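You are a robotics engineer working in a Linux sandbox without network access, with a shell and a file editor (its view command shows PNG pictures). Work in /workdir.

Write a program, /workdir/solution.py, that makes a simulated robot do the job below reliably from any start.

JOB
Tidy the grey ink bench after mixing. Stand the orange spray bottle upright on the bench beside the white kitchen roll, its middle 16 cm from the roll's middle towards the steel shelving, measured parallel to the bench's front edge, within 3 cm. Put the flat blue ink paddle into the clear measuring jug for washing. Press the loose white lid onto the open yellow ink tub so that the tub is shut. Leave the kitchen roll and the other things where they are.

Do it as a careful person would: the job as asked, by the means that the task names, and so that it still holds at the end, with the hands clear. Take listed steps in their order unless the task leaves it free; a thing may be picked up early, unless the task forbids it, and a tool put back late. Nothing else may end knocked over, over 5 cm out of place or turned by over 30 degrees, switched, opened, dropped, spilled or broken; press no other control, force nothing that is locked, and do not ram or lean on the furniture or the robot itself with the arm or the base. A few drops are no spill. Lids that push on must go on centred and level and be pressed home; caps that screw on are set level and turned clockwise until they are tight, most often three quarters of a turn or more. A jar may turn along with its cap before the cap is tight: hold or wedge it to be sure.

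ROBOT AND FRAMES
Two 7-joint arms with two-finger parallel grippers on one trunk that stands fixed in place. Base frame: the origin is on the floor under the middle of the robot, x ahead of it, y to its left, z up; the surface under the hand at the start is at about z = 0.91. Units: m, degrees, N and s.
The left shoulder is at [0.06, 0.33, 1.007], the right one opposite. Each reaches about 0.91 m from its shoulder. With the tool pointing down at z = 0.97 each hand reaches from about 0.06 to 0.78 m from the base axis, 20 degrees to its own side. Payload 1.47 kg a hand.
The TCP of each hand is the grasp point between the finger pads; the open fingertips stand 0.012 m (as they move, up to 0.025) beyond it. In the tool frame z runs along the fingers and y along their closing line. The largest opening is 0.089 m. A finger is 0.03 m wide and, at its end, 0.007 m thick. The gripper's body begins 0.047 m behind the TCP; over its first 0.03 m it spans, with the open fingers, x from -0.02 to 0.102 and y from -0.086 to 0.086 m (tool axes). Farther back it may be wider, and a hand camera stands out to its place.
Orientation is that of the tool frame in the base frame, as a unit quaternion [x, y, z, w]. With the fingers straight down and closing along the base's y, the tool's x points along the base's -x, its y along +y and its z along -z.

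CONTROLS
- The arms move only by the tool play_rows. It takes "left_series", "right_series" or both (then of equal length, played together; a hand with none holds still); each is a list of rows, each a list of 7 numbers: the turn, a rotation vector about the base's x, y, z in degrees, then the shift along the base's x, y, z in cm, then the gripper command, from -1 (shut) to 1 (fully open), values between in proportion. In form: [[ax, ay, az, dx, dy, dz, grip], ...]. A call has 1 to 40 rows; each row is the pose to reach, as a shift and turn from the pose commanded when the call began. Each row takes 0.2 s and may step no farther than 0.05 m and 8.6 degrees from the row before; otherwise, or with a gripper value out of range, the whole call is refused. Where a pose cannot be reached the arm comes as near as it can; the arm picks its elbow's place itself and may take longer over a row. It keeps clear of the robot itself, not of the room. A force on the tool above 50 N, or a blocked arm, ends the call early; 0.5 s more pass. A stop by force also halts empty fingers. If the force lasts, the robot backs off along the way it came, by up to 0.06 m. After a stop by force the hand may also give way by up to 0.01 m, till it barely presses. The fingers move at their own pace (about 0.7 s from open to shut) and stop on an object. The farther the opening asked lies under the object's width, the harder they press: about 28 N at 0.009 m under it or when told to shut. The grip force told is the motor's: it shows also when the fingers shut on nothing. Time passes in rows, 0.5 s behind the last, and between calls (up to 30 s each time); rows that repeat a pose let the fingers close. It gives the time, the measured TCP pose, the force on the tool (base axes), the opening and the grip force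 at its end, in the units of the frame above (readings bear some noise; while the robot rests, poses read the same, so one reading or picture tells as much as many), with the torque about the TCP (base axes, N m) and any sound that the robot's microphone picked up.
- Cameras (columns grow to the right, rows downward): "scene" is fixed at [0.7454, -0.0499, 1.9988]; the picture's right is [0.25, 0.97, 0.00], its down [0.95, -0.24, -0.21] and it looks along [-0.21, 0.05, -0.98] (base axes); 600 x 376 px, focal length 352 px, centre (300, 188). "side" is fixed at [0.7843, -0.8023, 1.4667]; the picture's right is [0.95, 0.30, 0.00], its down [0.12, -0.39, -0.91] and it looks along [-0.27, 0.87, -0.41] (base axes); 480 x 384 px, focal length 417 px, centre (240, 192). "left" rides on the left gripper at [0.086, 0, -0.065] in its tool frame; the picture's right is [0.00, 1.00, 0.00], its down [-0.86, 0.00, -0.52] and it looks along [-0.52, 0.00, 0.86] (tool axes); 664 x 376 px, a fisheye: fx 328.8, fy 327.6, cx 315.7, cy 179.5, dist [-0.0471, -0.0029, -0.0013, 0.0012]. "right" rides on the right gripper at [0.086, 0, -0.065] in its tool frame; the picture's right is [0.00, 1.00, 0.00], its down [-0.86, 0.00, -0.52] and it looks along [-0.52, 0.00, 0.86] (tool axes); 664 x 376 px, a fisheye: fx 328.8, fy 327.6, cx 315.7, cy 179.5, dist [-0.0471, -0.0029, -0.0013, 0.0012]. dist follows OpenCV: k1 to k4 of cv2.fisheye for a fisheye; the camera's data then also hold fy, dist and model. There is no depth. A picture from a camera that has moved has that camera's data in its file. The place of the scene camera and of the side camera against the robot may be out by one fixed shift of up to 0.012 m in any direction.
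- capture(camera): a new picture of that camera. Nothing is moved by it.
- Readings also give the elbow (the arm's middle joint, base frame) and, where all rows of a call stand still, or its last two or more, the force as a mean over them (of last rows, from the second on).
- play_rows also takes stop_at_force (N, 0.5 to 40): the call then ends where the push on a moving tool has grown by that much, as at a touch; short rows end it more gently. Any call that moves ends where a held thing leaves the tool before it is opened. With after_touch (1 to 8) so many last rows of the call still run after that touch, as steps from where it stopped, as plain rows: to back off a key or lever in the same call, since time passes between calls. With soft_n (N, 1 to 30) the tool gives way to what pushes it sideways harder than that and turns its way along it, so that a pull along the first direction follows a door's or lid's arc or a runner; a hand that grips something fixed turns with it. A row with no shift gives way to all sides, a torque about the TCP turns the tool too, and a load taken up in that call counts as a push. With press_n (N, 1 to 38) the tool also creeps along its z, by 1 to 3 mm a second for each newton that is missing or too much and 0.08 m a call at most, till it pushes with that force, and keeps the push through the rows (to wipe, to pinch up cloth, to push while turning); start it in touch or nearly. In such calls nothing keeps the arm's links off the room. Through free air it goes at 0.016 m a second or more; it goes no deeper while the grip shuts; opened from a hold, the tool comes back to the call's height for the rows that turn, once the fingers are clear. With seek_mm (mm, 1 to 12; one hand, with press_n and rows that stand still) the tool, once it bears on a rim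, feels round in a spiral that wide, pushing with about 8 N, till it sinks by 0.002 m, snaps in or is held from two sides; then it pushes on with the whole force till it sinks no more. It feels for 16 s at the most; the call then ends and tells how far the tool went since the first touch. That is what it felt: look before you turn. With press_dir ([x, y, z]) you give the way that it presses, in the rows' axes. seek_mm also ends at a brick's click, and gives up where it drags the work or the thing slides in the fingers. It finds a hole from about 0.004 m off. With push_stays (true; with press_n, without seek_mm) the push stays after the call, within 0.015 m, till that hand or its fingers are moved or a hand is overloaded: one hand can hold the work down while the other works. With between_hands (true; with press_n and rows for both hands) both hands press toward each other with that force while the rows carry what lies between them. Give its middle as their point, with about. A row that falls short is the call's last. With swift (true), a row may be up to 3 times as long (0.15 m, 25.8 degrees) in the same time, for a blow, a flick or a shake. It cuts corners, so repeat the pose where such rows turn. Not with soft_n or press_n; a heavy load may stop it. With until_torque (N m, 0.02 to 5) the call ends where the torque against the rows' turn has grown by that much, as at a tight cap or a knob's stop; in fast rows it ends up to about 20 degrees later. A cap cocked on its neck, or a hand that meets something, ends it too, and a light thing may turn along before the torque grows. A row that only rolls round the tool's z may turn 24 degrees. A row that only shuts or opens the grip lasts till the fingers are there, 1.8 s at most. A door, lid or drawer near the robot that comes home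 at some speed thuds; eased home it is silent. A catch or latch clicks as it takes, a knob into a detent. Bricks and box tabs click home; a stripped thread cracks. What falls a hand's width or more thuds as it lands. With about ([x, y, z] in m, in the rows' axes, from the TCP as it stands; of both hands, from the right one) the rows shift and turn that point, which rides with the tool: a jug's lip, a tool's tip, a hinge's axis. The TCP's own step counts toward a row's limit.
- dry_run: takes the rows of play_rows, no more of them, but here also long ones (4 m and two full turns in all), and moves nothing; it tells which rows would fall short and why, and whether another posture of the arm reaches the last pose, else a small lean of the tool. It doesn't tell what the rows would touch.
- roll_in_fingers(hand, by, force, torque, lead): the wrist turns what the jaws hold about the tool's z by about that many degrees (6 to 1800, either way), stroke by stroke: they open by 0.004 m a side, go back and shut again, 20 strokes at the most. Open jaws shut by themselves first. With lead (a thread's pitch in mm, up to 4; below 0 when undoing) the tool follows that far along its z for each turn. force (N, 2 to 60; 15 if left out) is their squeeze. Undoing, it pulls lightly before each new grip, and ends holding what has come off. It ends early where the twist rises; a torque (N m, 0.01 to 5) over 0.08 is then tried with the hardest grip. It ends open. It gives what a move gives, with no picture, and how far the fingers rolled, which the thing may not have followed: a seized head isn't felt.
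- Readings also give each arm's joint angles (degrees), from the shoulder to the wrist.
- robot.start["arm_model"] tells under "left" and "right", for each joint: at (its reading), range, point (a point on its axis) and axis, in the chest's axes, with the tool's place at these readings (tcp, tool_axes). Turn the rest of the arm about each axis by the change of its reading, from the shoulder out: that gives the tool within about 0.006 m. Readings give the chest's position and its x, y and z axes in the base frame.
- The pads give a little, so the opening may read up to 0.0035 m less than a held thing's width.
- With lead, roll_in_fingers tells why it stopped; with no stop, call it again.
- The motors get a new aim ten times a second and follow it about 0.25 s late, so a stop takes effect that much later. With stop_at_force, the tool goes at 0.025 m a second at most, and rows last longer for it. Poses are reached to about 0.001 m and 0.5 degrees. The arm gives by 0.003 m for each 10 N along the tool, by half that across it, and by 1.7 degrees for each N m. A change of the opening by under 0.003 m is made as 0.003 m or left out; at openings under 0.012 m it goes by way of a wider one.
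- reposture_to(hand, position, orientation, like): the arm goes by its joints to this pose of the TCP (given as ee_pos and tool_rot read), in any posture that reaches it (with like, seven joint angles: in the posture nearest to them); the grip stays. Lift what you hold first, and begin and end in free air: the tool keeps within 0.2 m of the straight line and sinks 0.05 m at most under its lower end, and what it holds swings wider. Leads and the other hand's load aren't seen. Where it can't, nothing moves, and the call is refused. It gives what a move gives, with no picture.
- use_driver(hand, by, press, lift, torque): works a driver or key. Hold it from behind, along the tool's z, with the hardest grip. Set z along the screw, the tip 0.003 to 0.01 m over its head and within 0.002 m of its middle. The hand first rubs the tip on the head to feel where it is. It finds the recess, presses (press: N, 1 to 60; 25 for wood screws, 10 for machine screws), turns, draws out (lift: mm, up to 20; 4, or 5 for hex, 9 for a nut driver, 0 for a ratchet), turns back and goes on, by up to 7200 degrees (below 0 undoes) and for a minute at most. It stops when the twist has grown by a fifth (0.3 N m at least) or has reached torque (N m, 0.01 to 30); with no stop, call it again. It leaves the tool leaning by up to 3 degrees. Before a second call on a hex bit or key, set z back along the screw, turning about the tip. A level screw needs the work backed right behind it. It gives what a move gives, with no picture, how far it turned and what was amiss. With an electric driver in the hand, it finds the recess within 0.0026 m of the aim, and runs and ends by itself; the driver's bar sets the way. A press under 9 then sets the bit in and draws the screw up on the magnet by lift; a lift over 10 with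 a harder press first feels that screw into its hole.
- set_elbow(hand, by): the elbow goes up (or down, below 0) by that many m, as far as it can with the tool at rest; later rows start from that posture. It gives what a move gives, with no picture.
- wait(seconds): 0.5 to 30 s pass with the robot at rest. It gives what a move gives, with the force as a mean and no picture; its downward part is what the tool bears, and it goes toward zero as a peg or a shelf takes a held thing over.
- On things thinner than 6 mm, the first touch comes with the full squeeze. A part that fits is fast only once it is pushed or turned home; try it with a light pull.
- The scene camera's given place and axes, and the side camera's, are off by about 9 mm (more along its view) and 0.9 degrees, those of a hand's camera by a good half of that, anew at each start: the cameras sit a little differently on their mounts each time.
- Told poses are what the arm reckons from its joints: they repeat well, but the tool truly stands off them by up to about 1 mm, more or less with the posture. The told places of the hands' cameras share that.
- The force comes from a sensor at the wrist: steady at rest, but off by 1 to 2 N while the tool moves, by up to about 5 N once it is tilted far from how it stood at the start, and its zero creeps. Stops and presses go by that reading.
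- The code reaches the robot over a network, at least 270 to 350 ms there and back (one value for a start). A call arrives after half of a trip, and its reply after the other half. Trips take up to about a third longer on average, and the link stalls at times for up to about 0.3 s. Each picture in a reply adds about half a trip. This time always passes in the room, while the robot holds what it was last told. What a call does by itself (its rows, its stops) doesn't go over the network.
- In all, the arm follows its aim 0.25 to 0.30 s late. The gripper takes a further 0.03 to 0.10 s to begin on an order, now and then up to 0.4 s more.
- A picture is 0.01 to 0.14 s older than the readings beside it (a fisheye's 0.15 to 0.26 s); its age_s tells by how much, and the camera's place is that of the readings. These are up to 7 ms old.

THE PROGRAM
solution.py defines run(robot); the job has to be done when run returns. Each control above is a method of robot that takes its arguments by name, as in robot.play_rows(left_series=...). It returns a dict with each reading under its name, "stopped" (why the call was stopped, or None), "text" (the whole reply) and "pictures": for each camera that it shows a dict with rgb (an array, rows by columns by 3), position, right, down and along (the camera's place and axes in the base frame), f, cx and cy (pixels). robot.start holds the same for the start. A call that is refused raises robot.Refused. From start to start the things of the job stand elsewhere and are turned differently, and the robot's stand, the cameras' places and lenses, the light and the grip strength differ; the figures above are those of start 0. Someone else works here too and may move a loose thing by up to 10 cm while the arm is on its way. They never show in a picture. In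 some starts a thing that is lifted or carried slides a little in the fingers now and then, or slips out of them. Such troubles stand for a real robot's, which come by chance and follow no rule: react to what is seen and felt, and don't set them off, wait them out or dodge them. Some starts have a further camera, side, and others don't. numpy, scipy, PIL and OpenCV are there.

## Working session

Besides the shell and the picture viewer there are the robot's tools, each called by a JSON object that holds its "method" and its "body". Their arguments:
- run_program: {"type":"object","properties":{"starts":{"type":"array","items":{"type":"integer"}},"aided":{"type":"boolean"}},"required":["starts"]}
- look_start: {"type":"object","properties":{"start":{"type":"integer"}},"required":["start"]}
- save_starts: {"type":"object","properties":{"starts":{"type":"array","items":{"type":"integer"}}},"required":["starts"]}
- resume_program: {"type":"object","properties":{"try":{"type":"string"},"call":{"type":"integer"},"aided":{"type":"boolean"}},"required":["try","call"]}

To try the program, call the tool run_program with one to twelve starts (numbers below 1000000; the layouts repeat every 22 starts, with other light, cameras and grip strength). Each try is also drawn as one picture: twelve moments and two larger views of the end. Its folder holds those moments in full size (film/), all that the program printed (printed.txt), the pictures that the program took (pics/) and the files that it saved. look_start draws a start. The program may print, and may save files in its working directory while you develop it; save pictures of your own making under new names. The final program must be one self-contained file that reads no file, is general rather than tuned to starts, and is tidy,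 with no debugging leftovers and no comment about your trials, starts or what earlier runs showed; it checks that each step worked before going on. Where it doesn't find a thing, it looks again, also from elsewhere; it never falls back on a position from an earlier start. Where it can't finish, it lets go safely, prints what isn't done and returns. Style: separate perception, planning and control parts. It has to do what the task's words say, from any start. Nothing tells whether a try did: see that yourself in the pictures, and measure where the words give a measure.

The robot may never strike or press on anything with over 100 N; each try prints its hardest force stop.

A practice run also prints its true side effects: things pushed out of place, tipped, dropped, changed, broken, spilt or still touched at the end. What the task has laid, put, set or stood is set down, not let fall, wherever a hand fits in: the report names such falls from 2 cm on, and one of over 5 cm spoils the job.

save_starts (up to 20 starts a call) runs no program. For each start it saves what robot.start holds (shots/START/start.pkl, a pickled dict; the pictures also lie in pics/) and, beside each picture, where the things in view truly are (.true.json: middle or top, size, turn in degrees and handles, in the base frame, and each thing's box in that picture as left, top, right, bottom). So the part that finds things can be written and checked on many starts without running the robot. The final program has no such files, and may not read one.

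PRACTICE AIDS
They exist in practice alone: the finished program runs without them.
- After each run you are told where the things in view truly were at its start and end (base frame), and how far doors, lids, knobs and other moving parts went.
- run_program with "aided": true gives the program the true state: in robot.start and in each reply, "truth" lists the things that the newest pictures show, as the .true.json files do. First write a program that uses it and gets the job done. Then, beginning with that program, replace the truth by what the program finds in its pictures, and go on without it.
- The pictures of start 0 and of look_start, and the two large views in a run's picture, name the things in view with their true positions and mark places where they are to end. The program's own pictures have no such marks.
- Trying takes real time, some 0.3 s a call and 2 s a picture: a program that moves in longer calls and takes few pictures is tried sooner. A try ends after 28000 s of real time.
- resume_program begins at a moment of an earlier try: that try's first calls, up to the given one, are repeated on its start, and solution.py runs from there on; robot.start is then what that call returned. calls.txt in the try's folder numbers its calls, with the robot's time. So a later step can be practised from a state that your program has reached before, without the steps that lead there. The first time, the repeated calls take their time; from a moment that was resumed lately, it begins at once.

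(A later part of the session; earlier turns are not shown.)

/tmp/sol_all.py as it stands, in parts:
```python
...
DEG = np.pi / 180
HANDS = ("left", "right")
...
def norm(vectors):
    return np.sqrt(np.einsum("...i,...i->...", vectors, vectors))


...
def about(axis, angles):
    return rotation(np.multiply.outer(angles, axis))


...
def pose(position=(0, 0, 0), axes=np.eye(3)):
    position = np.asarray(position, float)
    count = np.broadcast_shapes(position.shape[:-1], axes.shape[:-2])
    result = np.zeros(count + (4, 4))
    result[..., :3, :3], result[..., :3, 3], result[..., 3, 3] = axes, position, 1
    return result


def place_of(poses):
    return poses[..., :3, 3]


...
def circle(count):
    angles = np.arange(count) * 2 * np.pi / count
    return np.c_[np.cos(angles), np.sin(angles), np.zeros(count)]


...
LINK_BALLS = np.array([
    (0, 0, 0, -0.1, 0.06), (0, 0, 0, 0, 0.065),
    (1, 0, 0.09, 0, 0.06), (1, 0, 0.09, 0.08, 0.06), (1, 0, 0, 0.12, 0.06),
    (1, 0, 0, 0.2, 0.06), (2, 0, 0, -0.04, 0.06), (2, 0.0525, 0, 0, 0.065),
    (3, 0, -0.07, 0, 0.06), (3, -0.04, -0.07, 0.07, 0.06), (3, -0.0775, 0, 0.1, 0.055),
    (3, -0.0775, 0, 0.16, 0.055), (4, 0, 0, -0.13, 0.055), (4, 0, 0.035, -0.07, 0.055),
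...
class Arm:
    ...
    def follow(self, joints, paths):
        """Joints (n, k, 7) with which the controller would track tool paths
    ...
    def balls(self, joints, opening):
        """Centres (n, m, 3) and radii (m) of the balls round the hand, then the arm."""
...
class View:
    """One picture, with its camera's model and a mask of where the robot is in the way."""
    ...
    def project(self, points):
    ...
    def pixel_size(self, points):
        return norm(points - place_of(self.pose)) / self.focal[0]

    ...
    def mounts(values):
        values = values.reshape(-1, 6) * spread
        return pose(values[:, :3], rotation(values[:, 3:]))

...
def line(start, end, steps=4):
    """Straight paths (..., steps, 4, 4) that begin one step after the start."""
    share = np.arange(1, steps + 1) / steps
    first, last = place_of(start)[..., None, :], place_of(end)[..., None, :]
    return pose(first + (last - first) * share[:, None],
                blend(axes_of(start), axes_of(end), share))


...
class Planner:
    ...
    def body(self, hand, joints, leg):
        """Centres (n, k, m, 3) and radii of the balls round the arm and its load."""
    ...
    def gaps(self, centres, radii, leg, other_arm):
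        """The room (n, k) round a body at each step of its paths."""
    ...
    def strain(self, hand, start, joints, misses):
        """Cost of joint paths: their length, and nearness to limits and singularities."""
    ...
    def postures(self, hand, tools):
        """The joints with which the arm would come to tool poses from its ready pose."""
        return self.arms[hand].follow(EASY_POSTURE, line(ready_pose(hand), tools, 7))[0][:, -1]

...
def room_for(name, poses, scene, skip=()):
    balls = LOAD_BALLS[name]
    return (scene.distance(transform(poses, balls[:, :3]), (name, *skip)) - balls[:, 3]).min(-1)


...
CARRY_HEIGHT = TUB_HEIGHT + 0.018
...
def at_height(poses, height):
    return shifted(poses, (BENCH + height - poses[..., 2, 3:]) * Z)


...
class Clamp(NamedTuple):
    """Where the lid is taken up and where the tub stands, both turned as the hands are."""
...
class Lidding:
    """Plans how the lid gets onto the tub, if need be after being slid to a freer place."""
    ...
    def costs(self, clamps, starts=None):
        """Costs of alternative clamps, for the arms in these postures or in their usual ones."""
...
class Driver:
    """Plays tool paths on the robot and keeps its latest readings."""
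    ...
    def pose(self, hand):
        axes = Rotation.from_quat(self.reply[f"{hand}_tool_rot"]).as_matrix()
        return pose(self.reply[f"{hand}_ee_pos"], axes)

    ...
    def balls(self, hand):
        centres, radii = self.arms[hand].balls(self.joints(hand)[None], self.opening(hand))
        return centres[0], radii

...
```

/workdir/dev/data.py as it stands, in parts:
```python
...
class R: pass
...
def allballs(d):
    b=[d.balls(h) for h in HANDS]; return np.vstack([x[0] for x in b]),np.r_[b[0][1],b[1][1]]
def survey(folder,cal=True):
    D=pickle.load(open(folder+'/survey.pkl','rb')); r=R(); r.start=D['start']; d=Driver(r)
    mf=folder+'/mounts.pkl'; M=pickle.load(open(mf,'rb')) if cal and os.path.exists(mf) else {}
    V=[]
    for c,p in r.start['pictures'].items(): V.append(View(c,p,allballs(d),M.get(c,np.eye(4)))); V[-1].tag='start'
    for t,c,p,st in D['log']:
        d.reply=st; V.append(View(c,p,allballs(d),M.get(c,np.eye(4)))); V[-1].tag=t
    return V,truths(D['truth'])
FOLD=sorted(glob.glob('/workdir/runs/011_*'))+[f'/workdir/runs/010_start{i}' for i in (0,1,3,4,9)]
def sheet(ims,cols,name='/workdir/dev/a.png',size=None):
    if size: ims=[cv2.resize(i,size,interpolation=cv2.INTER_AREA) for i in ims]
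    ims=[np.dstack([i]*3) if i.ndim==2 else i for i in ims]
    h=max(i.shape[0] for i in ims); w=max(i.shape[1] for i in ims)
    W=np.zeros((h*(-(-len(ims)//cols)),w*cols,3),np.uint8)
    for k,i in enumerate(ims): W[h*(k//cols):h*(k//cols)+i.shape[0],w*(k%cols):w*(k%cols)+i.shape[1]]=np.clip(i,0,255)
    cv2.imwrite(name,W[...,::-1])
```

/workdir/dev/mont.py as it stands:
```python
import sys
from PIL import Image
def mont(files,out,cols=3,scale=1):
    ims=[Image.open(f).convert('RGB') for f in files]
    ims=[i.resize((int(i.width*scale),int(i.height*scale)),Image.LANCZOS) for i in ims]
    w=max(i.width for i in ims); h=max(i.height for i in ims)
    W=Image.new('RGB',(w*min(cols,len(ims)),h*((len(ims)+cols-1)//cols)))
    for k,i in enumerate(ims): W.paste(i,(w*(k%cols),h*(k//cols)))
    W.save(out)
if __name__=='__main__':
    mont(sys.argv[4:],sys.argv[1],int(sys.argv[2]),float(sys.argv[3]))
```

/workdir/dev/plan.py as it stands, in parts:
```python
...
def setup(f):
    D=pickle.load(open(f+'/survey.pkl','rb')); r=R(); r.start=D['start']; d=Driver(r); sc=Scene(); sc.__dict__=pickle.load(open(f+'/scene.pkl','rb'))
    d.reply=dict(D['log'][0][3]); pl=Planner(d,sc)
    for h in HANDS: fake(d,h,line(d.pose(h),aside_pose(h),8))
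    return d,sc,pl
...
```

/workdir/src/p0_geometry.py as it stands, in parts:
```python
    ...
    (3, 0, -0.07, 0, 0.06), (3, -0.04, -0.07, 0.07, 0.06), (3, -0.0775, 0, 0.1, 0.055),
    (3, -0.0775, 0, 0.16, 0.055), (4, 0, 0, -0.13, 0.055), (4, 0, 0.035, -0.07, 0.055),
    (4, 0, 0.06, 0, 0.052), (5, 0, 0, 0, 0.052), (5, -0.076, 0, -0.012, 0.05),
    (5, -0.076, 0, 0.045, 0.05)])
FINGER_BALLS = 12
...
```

```bash
cd /workdir && cat > /tmp/dbg.py <<'EOF'
import sys; sys.path.insert(0,'/workdir/dev')
from plan import *
for f,sl in [(FOLD[3],[-0.07,0.07,0]),(FOLD[4],[0,0,0])]:
    d,sc,pl=setup(f); sc.__dict__=pickle.load(open(f+'/scene2.pkl','rb')); L=Lidding(pl)
    A=np.arange(0,181,15)*DEG
    C=Clamp(pose(place_of(sc.things['lid'])+sl,about(Z,A)),pose(place_of(sc.things['tub']),about(Z,A)))
    print(np.round(L.costs(C),1))
    for h in HANDS:
        legs=L.legs(h,C); q=pl.postures(h,legs[0].paths[:,0])
        for leg in legs:
            J,m=pl.arms[h].follow(q,leg.paths); g=pl.gaps(*pl.body(h,J,leg),leg,None).min(1)
            s=pl.strain(h,q,J,m); q=J[:,-1]
            print(h,'gap',np.round(g*1e3).astype(int),'strain',np.round(np.minimum(s,99)).astype(int))
        print(np.round(q[[4,6,8]]/DEG).astype(int).tolist())
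    carried = line(*(at_height(end, CARRY_HEIGHT) for end in C), 8)
    print(room_for("lid", carried, sc, ("tub",)).min(1))
EOF
python /tmp/dbg.py
```

```text
[1000. 1000. 1000. 1000. 1000. 1000. 1000. 1000. 1000. 1000. 1000. 1000. 1000.]
left gap [ 17 -12  -6  27  36  33  37  37  37  37  37  37  23] strain [0 0 0 0 0 0 0 0 0 0 0 0 0]
left gap [ 19 -14   7  37  37  37  37  37  37  37  37  37  20] strain [0 0 0 0 0 0 0 0 0 0 0 0 0]
left gap [ 37  10 -13  -8   6  26  37  37  37  37  37  37  13] strain [ 0  0  0  0  0  0  0  0  0 99  1 99 99]
left gap [33 30 32 37 37 37 37 37 37 37 37 37 10] strain [99 99  0  0  0  0  0  0  0 99  1 99 99]
[[1, 22, 30, 65, -11, 96, 89], [-14, 12, 44, 80, -8, 92, 119], [-37, 4, 67, 89, -4, 89, 149]]
right gap [-38 -42 -36 -23  -6  12  19 -13 -22   5  28  -3  37] strain [99 99 99  1  1  1  1  0  0  0 99 99 99]
right gap [-13 -23 -20 -10   5  21  26  12  12  12  37  37  37] strain [99 99 99 99  1  1  1  0 99 99 99 99 99]
right gap [ 2  3  9 19 33 37 37 37 37 37 37 37 37] strain [99 99 99  1  1  0  1  0 99 99 99 99 99]
right gap [ 2 14 33 37 37 37 37 37 37 37 37 30 37] strain [99 99  1  0  0  0  0  0 99 99 99 99 99]
[[-90, -27, 102, 77, 26, 97, 137], [-107, -30, 114, 67, 27, 99, 105], [32, 57, 35, -2, -36, 124, 91]]
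[0.0642 0.064  0.064  0.0641 0.0643 0.0645 0.0642 0.064  0.064  0.0641 0.0643 0.0645 0.0642]
[1000. 1000. 1000. 1000. 1000. 1000. 1000. 1000. 1000. 1000. 1000. 1000. 1000.]
left gap [ 19   4 -16 -48 -19  20  29  35  37  33   3 -22 -43] strain [ 0  0  0  0  0  0  0  0  0  0  0  0 99]
left gap [ 31  12 -14 -29 -19  17  36  37  37  33   4 -21 -41] strain [ 0  0  0  0  0  0  0  0  0  0  0  0 99]
left gap [ 35  37  20   4  -2   4  37  37  23 -21 -49 -66 -75] strain [ 0  0  0  0  0  0  0  1  0  1 99 99 99]
left gap [ 37  37  37  37  37  37  37  37  23 -25 -57 -73 -73] strain [99 99  0  0  0  0  0  0  0  0 99 99 99]
[[8, 24, 52, 68, -19, 96, 115], [-12, 20, 73, 80, -19, 94, 149], [-59, -27, 88, 85, 27, 96, 151]]
right gap [-97 -95 -76 -46  -7   8 -16  -5  24   3  -4  -3  19] strain [99 99  1  0  0  0  0  0  0  0  0  0  0]
right gap [-86 -83 -66 -39  -2  14  12  12  34  34  33  31  31] strain [99 99 99  0  0  0  0  0  0  0  0  0  0]
right gap [-73 -59 -38  -9  29  37  37  19  37  37  37  37  35] strain [99 99  1  0  0  0 99 99  0  0  0  0  0]
right gap [-11   9  32  37  37  37  37  19  37  37  37  37  37] strain [99  0  0  0  0  0  0  1  0  0  0  0  0]
[[-33, -36, 37, 115, 21, 95, 120], [-29, -25, 36, 110, 14, 91, 94], [-40, -18, 48, 102, 13, 90, 66]]
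[0.0754 0.074  0.0741 0.0751 0.0759 0.0743 0.0754 0.074  0.0741 0.0751 0.0759 0.0743 0.0754]
```

```bash
cd /workdir && cat > /tmp/dbg.py <<'EOF'
import sys; sys.path.insert(0,'/workdir/dev')
from plan import *
for f,sl in [(FOLD[3],[-0.07,0.07,0]),(FOLD[4],[0,0,0]),(FOLD[0],[0,0,0])]:
    d,sc,pl=setup(f); sc.__dict__=pickle.load(open(f+'/scene2.pkl','rb')); L=Lidding(pl)
    A=np.arange(60,136,15)*DEG
    C=Clamp(pose(place_of(sc.things['lid'])+sl,about(Z,A)),pose(place_of(sc.things['tub']),about(Z,A)))
    B=[]
    for h in HANDS:
        legs=L.legs(h,C); q=pl.postures(h,legs[0].paths[:,0])
        whole = legs[0]._replace(paths=np.concatenate([leg.paths for leg in legs], 1))
        J=pl.arms[h].follow(q, whole.paths)[0]
        B.append(pl.body(h, J, whole)); print(h,np.round(J[2,[2,11]]/DEG).astype(int).tolist())
    (l,s),(r,_)=B; n=len(s)-len(LINK_BALLS)
    D=norm(l[:,:,:,None]-r[:,:,None])-s[:,None]-s; D[:,:,:n,:n]=1
    for k in range(len(A)):
        i=np.unravel_index(D[k].argmin(),D[k].shape); print(round(A[k]/DEG),round(D[k].min()*1e3),'step',i[0],i[1]-n,i[2]-n,end=' | ')
    print()
EOF
python /tmp/dbg.py; ls runs/009_start0/film; grep -n "joint" runs/007_start0/printed.txt | head -3; grep -n repost runs/007_start0/printed.txt | head
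```

```text
left [[-26, -19, 22, 140, 8, 58, 81], [-15, 11, 44, 92, -7, 80, 120]]
right [[-89, -45, 122, 77, 38, 78, 123], [-100, -30, 113, 80, 27, 88, 105]]
60 -34 step 5 14 16 | 75 -17 step 4 14 16 | 90 -23 step 3 14 14 | 105 11 step 5 14 14 | 120 -10 step 7 14 14 | 135 -26 step 5 14 14 | 
left [[-25, -25, 41, 141, 19, 60, 94], [-14, 20, 73, 91, -20, 83, 151]]
right [[-67, -20, 108, 113, 22, 63, 121], [-28, -27, 38, 121, 16, 81, 95]]
60 -13 step 5 14 16 | 75 -6 step 3 14 14 | 90 -14 step 3 14 14 | 105 14 step 7 14 14 | 120 -23 step 11 16 14 | 135 -37 step 11 16 14 | 
left [[-25, -2, 47, 124, 2, 57, 111], [-4, 15, 63, 92, -14, 81, 150]]
right [[-18, 22, 62, 107, -22, 64, 142], [-33, -35, 38, 125, 21, 84, 88]]
60 8 step 5 14 16 | 75 29 step 5 14 16 | 90 6 step 8 14 14 | 105 -7 step 11 16 14 | 120 -25 step 11 16 14 | 135 -39 step 11 16 14 | 
00_17s.png
01_23s.png
02_28s.png
03_35s.png
04_41s.png
05_46s.png
06_52s.png
07_58s.png
08_65s.png
09_71s.png
10_78s.png
11_78s.png
16:left_joint angles: [1.5, -2.2, 23.1, 124.6, 0.7, 57.7, 124.2]
25:right_joint angles: [17.8, 16.3, 21.6, 103.0, -7.2, 62.1, 121.9]
27:left joints allow a turn about the tool's z of: [300.0, -50.0]
1:repost left [0.4  0.3  1.25] err [-0.1  0.5 -0.4] None [5.7, -15.6, -0.4, 85.0, -0.3, 110.6, 5.3] 3.9
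2:repost right [ 0.4  -0.3   1.25] err [0.3 0.2 0.4] None [5.0, -15.4, 0.1, 84.7, -0.1, 110.8, 5.2] 7.7
```

```bash
cd /workdir && python dev/mont.py dev/a.png 2 1 runs/009_start0/film/01_23s.png runs/009_start0/film/03_35s.png && python -c "
from PIL import Image; print(Image.open('dev/a.png').size)"; ls runs/009_start0/pics runs/007_start0/pics | head -40; sed -n 8,32p runs/007_start0/printed.txt | cut -c1-200
```

```text
(1280, 400)
runs/007_start0/pics:
000_left.json
000_left.png
000_right.json
000_right.png
000_scene.json
000_scene.png
000_side.json
000_side.png
005_left.json
005_left.png
006_right.json
006_right.png
010_left.json
010_left.png
011_right.json
011_right.png
014_side.json
014_side.png
015_left.json
015_left.png
017_side.json
017_side.png
018_left.json
018_left.png
021_side.json
021_side.png
022_left.json
022_left.png
023_right.json
023_right.png

runs/009_start0/pics:
020_side.json
020_side.png
021_side.json
021_side.png
026_side.json
026_side.png
031_side.json
time_s: 20.1
left_ee_pos: [0.4662, 0.1432, 0.9355]
left_tool_rot: [0.643, 0.766, 0.002, -0.003]
left_force: [-1.7, 6.3, 1.5]
left_mean force: [-0.94, 3.01, 0.83]
left_ft_torque: [0.13, 0.08, -0.08]
left_gripper_width: 0.0449
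left_finger_force: 0.9
left_joint angles: [1.5, -2.2, 23.1, 124.6, 0.7, 57.7, 124.2]
left_elbow: [0.096, 0.3078, 1.3022]
right_ee_pos: [0.4929, -0.0041, 0.9353]
right_tool_rot: [0.767, -0.642, 0.004, 0.001]
right_force: [1.7, -5.7, 0.9]
right_mean force: [0.91, -2.98, 0.42]
right_ft_torque: [-0.13, 0.0, -0.02]
right_gripper_width: 0.0444
right_finger_force: 0.0
right_joint angles: [17.8, 16.3, 21.6, 103.0, -7.2, 62.1, 121.9]
right_elbow: [0.1772, -0.2719, 1.2751]
left joints allow a turn about the tool's z of: [300.0, -50.0]
right joints allow a turn about the tool's z of: [50.0, -330.0]
chest position: [-0.0, 0.0001, 1.0071]
chest axes: [[1.0, 0.0, 0.0], [0.0, 1.0, 0.0], [0.0, 0.0, 1.0]]
   TRUE yellow ink tub lid [0.479, 0.07, 0.915] 91.0 0 [0.91, 0.919]
  t 24.1 L [0.4656, 0.1436, 1.0591] [-2.0, 4.8, -0.1] R [0.4922, -0.0038, 1.0595] [2.0, -4.7, -0.1] None {}
```

View /workdir/dev/a.png

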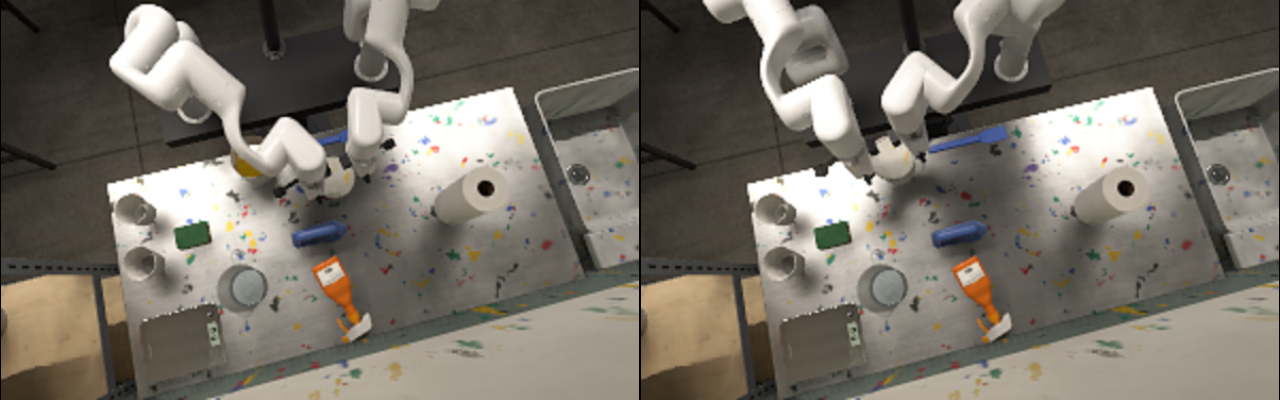

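```bash
cd /workdir && cat > /tmp/dbg.py <<'EOF'
import sys; sys.path.insert(0,'/workdir/dev')
from data import *
f=FOLD[0]
D=pickle.load(open(f+'/survey.pkl','rb')); r=R(); r.start=D['start']; d=Driver(r); M=pickle.load(open(f+'/mounts.pkl','rb'))
ims=[]
for t,c,p,st in D['log']:
    if c in HANDS: continue
    d.reply=st; v=View(c,p,allballs(d),M[c]); im=cv2.resize(v.rgb,None,fx=1.5,fy=1.5)
    for h in HANDS:
        C,Rr=d.balls(h); n=len(Rr)-len(LINK_BALLS)
        for k in range(n,len(Rr)):
            px=v.project(C[k])*1.5; rr=Rr[k]/v.pixel_size(C[k])*1.5
            cv2.circle(im,tuple(int(x) for x in px),int(rr),(255,0,0) if k-n in(13,14) else (0,160,0),1)
    ims.append(im)
sheet(ims[:2],2)
EOF
python /tmp/dbg.py
```

```text
(no output)
```

View /workdir/dev/a.png

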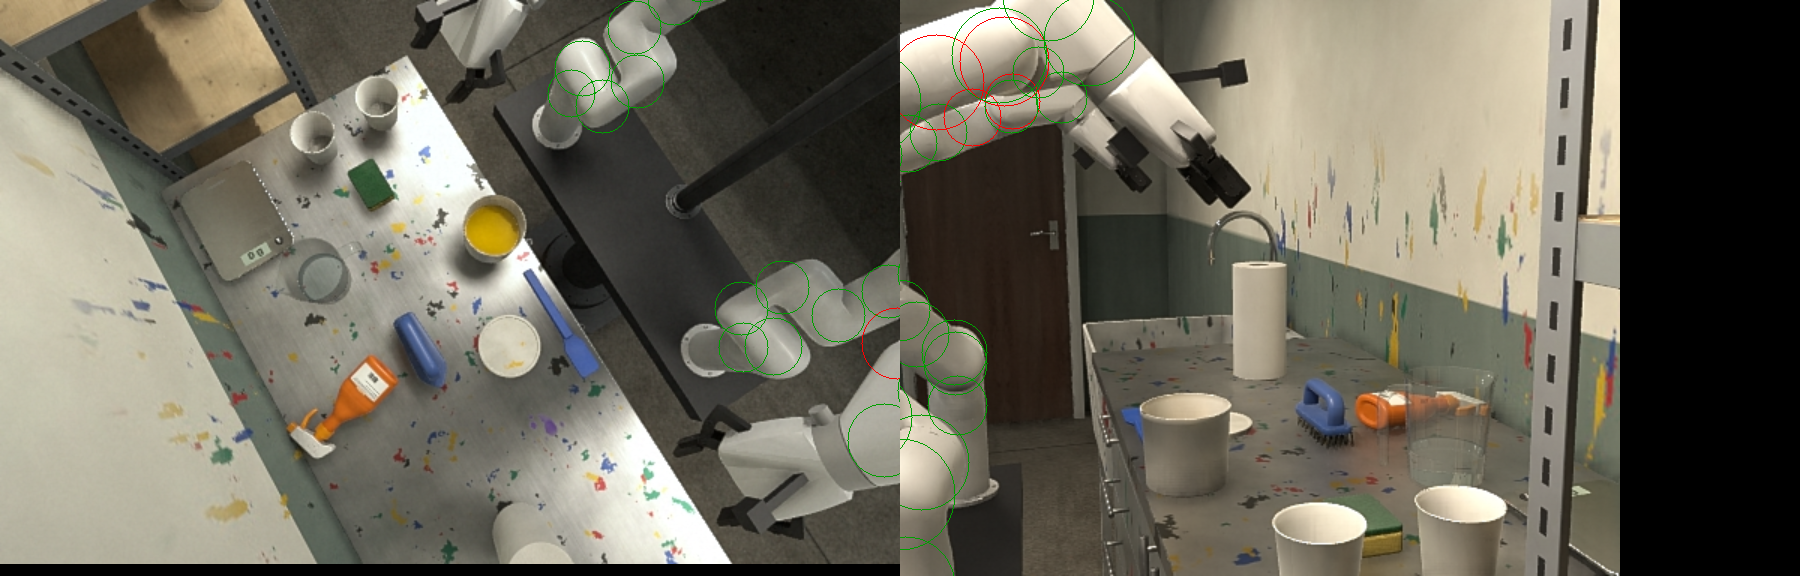

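```bash
cd /workdir && cat > /tmp/dbg.py <<'EOF'
import sys; sys.path.insert(0,'/workdir/dev')
from data import *
r=R(); r.start=pickle.load(open('/workdir/shots/0/start.pkl','rb')); d=Driver(r)
v=View('scene',r.start['pictures']['scene'],allballs(d))
d.reply=dict(d.reply); d.reply['left_joint angles']=[1.5,-2.2,23.1,124.6,.7,57.7,124.2]; d.reply['right_joint angles']=[17.8,16.3,21.6,103,-7.2,62.1,121.9]
im=cv2.resize(cv2.imread('/workdir/runs/009_start0/film/01_23s.png')[...,::-1],(1800,1128),interpolation=cv2.INTER_CUBIC)
for h in HANDS:
    C,Rr=d.balls(h); n=len(Rr)-len(LINK_BALLS)
    for k in range(n,len(Rr)):
        px=v.project(C[k])*3; rr=Rr[k]/v.pixel_size(C[k])*3
        cv2.circle(im,tuple(int(x) for x in px),int(rr),(255,0,0) if k-n in(13,14) else (0,160,0),1); cv2.putText(im,str(k-n),tuple(int(x) for x in px),0,0.5,(0,0,255),1)
sheet([im[:650,200:1400]],1)
EOF
python /tmp/dbg.py
```

```text
(no output)
```

View /workdir/dev/a.png

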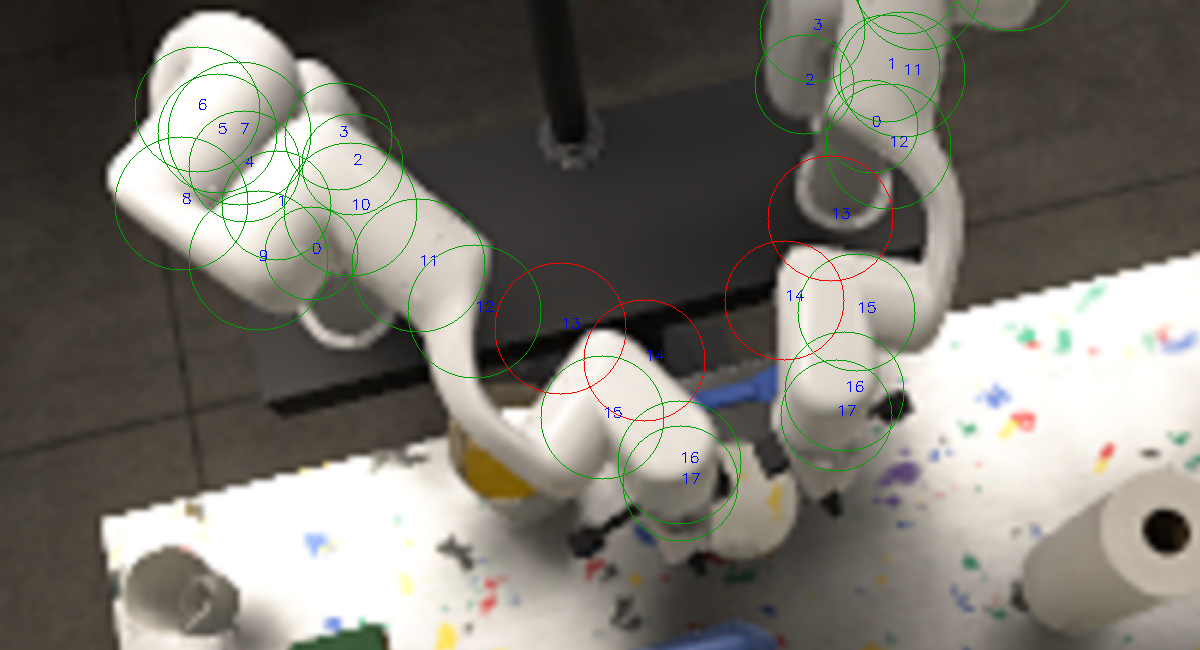

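```bash
cd /workdir && python - <<'EOF'
p='/workdir/src/p0_geometry.py'; s=open(p).read()
s=s.replace('''(3, -0.0775, 0, 0.16, 0.055), (4, 0, 0, -0.13, 0.055), (4, 0, 0.035, -0.07, 0.055),
    (4, 0, 0.06, 0, 0.052), (5, 0, 0, 0, 0.052), (5, -0.076, 0, -0.012, 0.05),
    (5, -0.076, 0, 0.045, 0.05)])''','''(3, -0.0775, 0, 0.16, 0.055), (4, 0, -0.025, -0.135, 0.05), (4, 0, -0.055, -0.07, 0.045),
    (4, 0, -0.05, 0, 0.05), (5, 0, 0.005, 0, 0.055), (5, -0.076, 0, -0.012, 0.05),
    (5, -0.076, 0, 0.045, 0.05)])''')
open(p,'w').write(s)
EOF
cat > /tmp/dbg.py <<'EOF'
import sys; sys.path.insert(0,'/workdir/dev')
from data import *
ims=[]
for f in FOLD[2:6]:
    D=pickle.load(open(f+'/survey.pkl','rb')); r=R(); r.start=D['start']; d=Driver(r); M=pickle.load(open(f+'/mounts.pkl','rb'))
    c='scene'; v=View(c,r.start['pictures'][c],allballs(d),M[c]); im=cv2.resize(v.rgb,None,fx=1.4,fy=1.4,interpolation=cv2.INTER_CUBIC)
    for h in HANDS:
        C,Rr=d.balls(h); n=len(Rr)-len(LINK_BALLS)
        for k in range(n,len(Rr)):
            px=v.project(C[k])*1.4; rr=Rr[k]/v.pixel_size(C[k])*1.4
            cv2.circle(im,tuple(int(x) for x in px),int(rr),(255,0,0) if k-n in(12,13,14,15) else (0,160,0),1)
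    ims.append(im)
sheet(ims,2)
EOF
python /tmp/dbg.py
```

```text
(no output)
```

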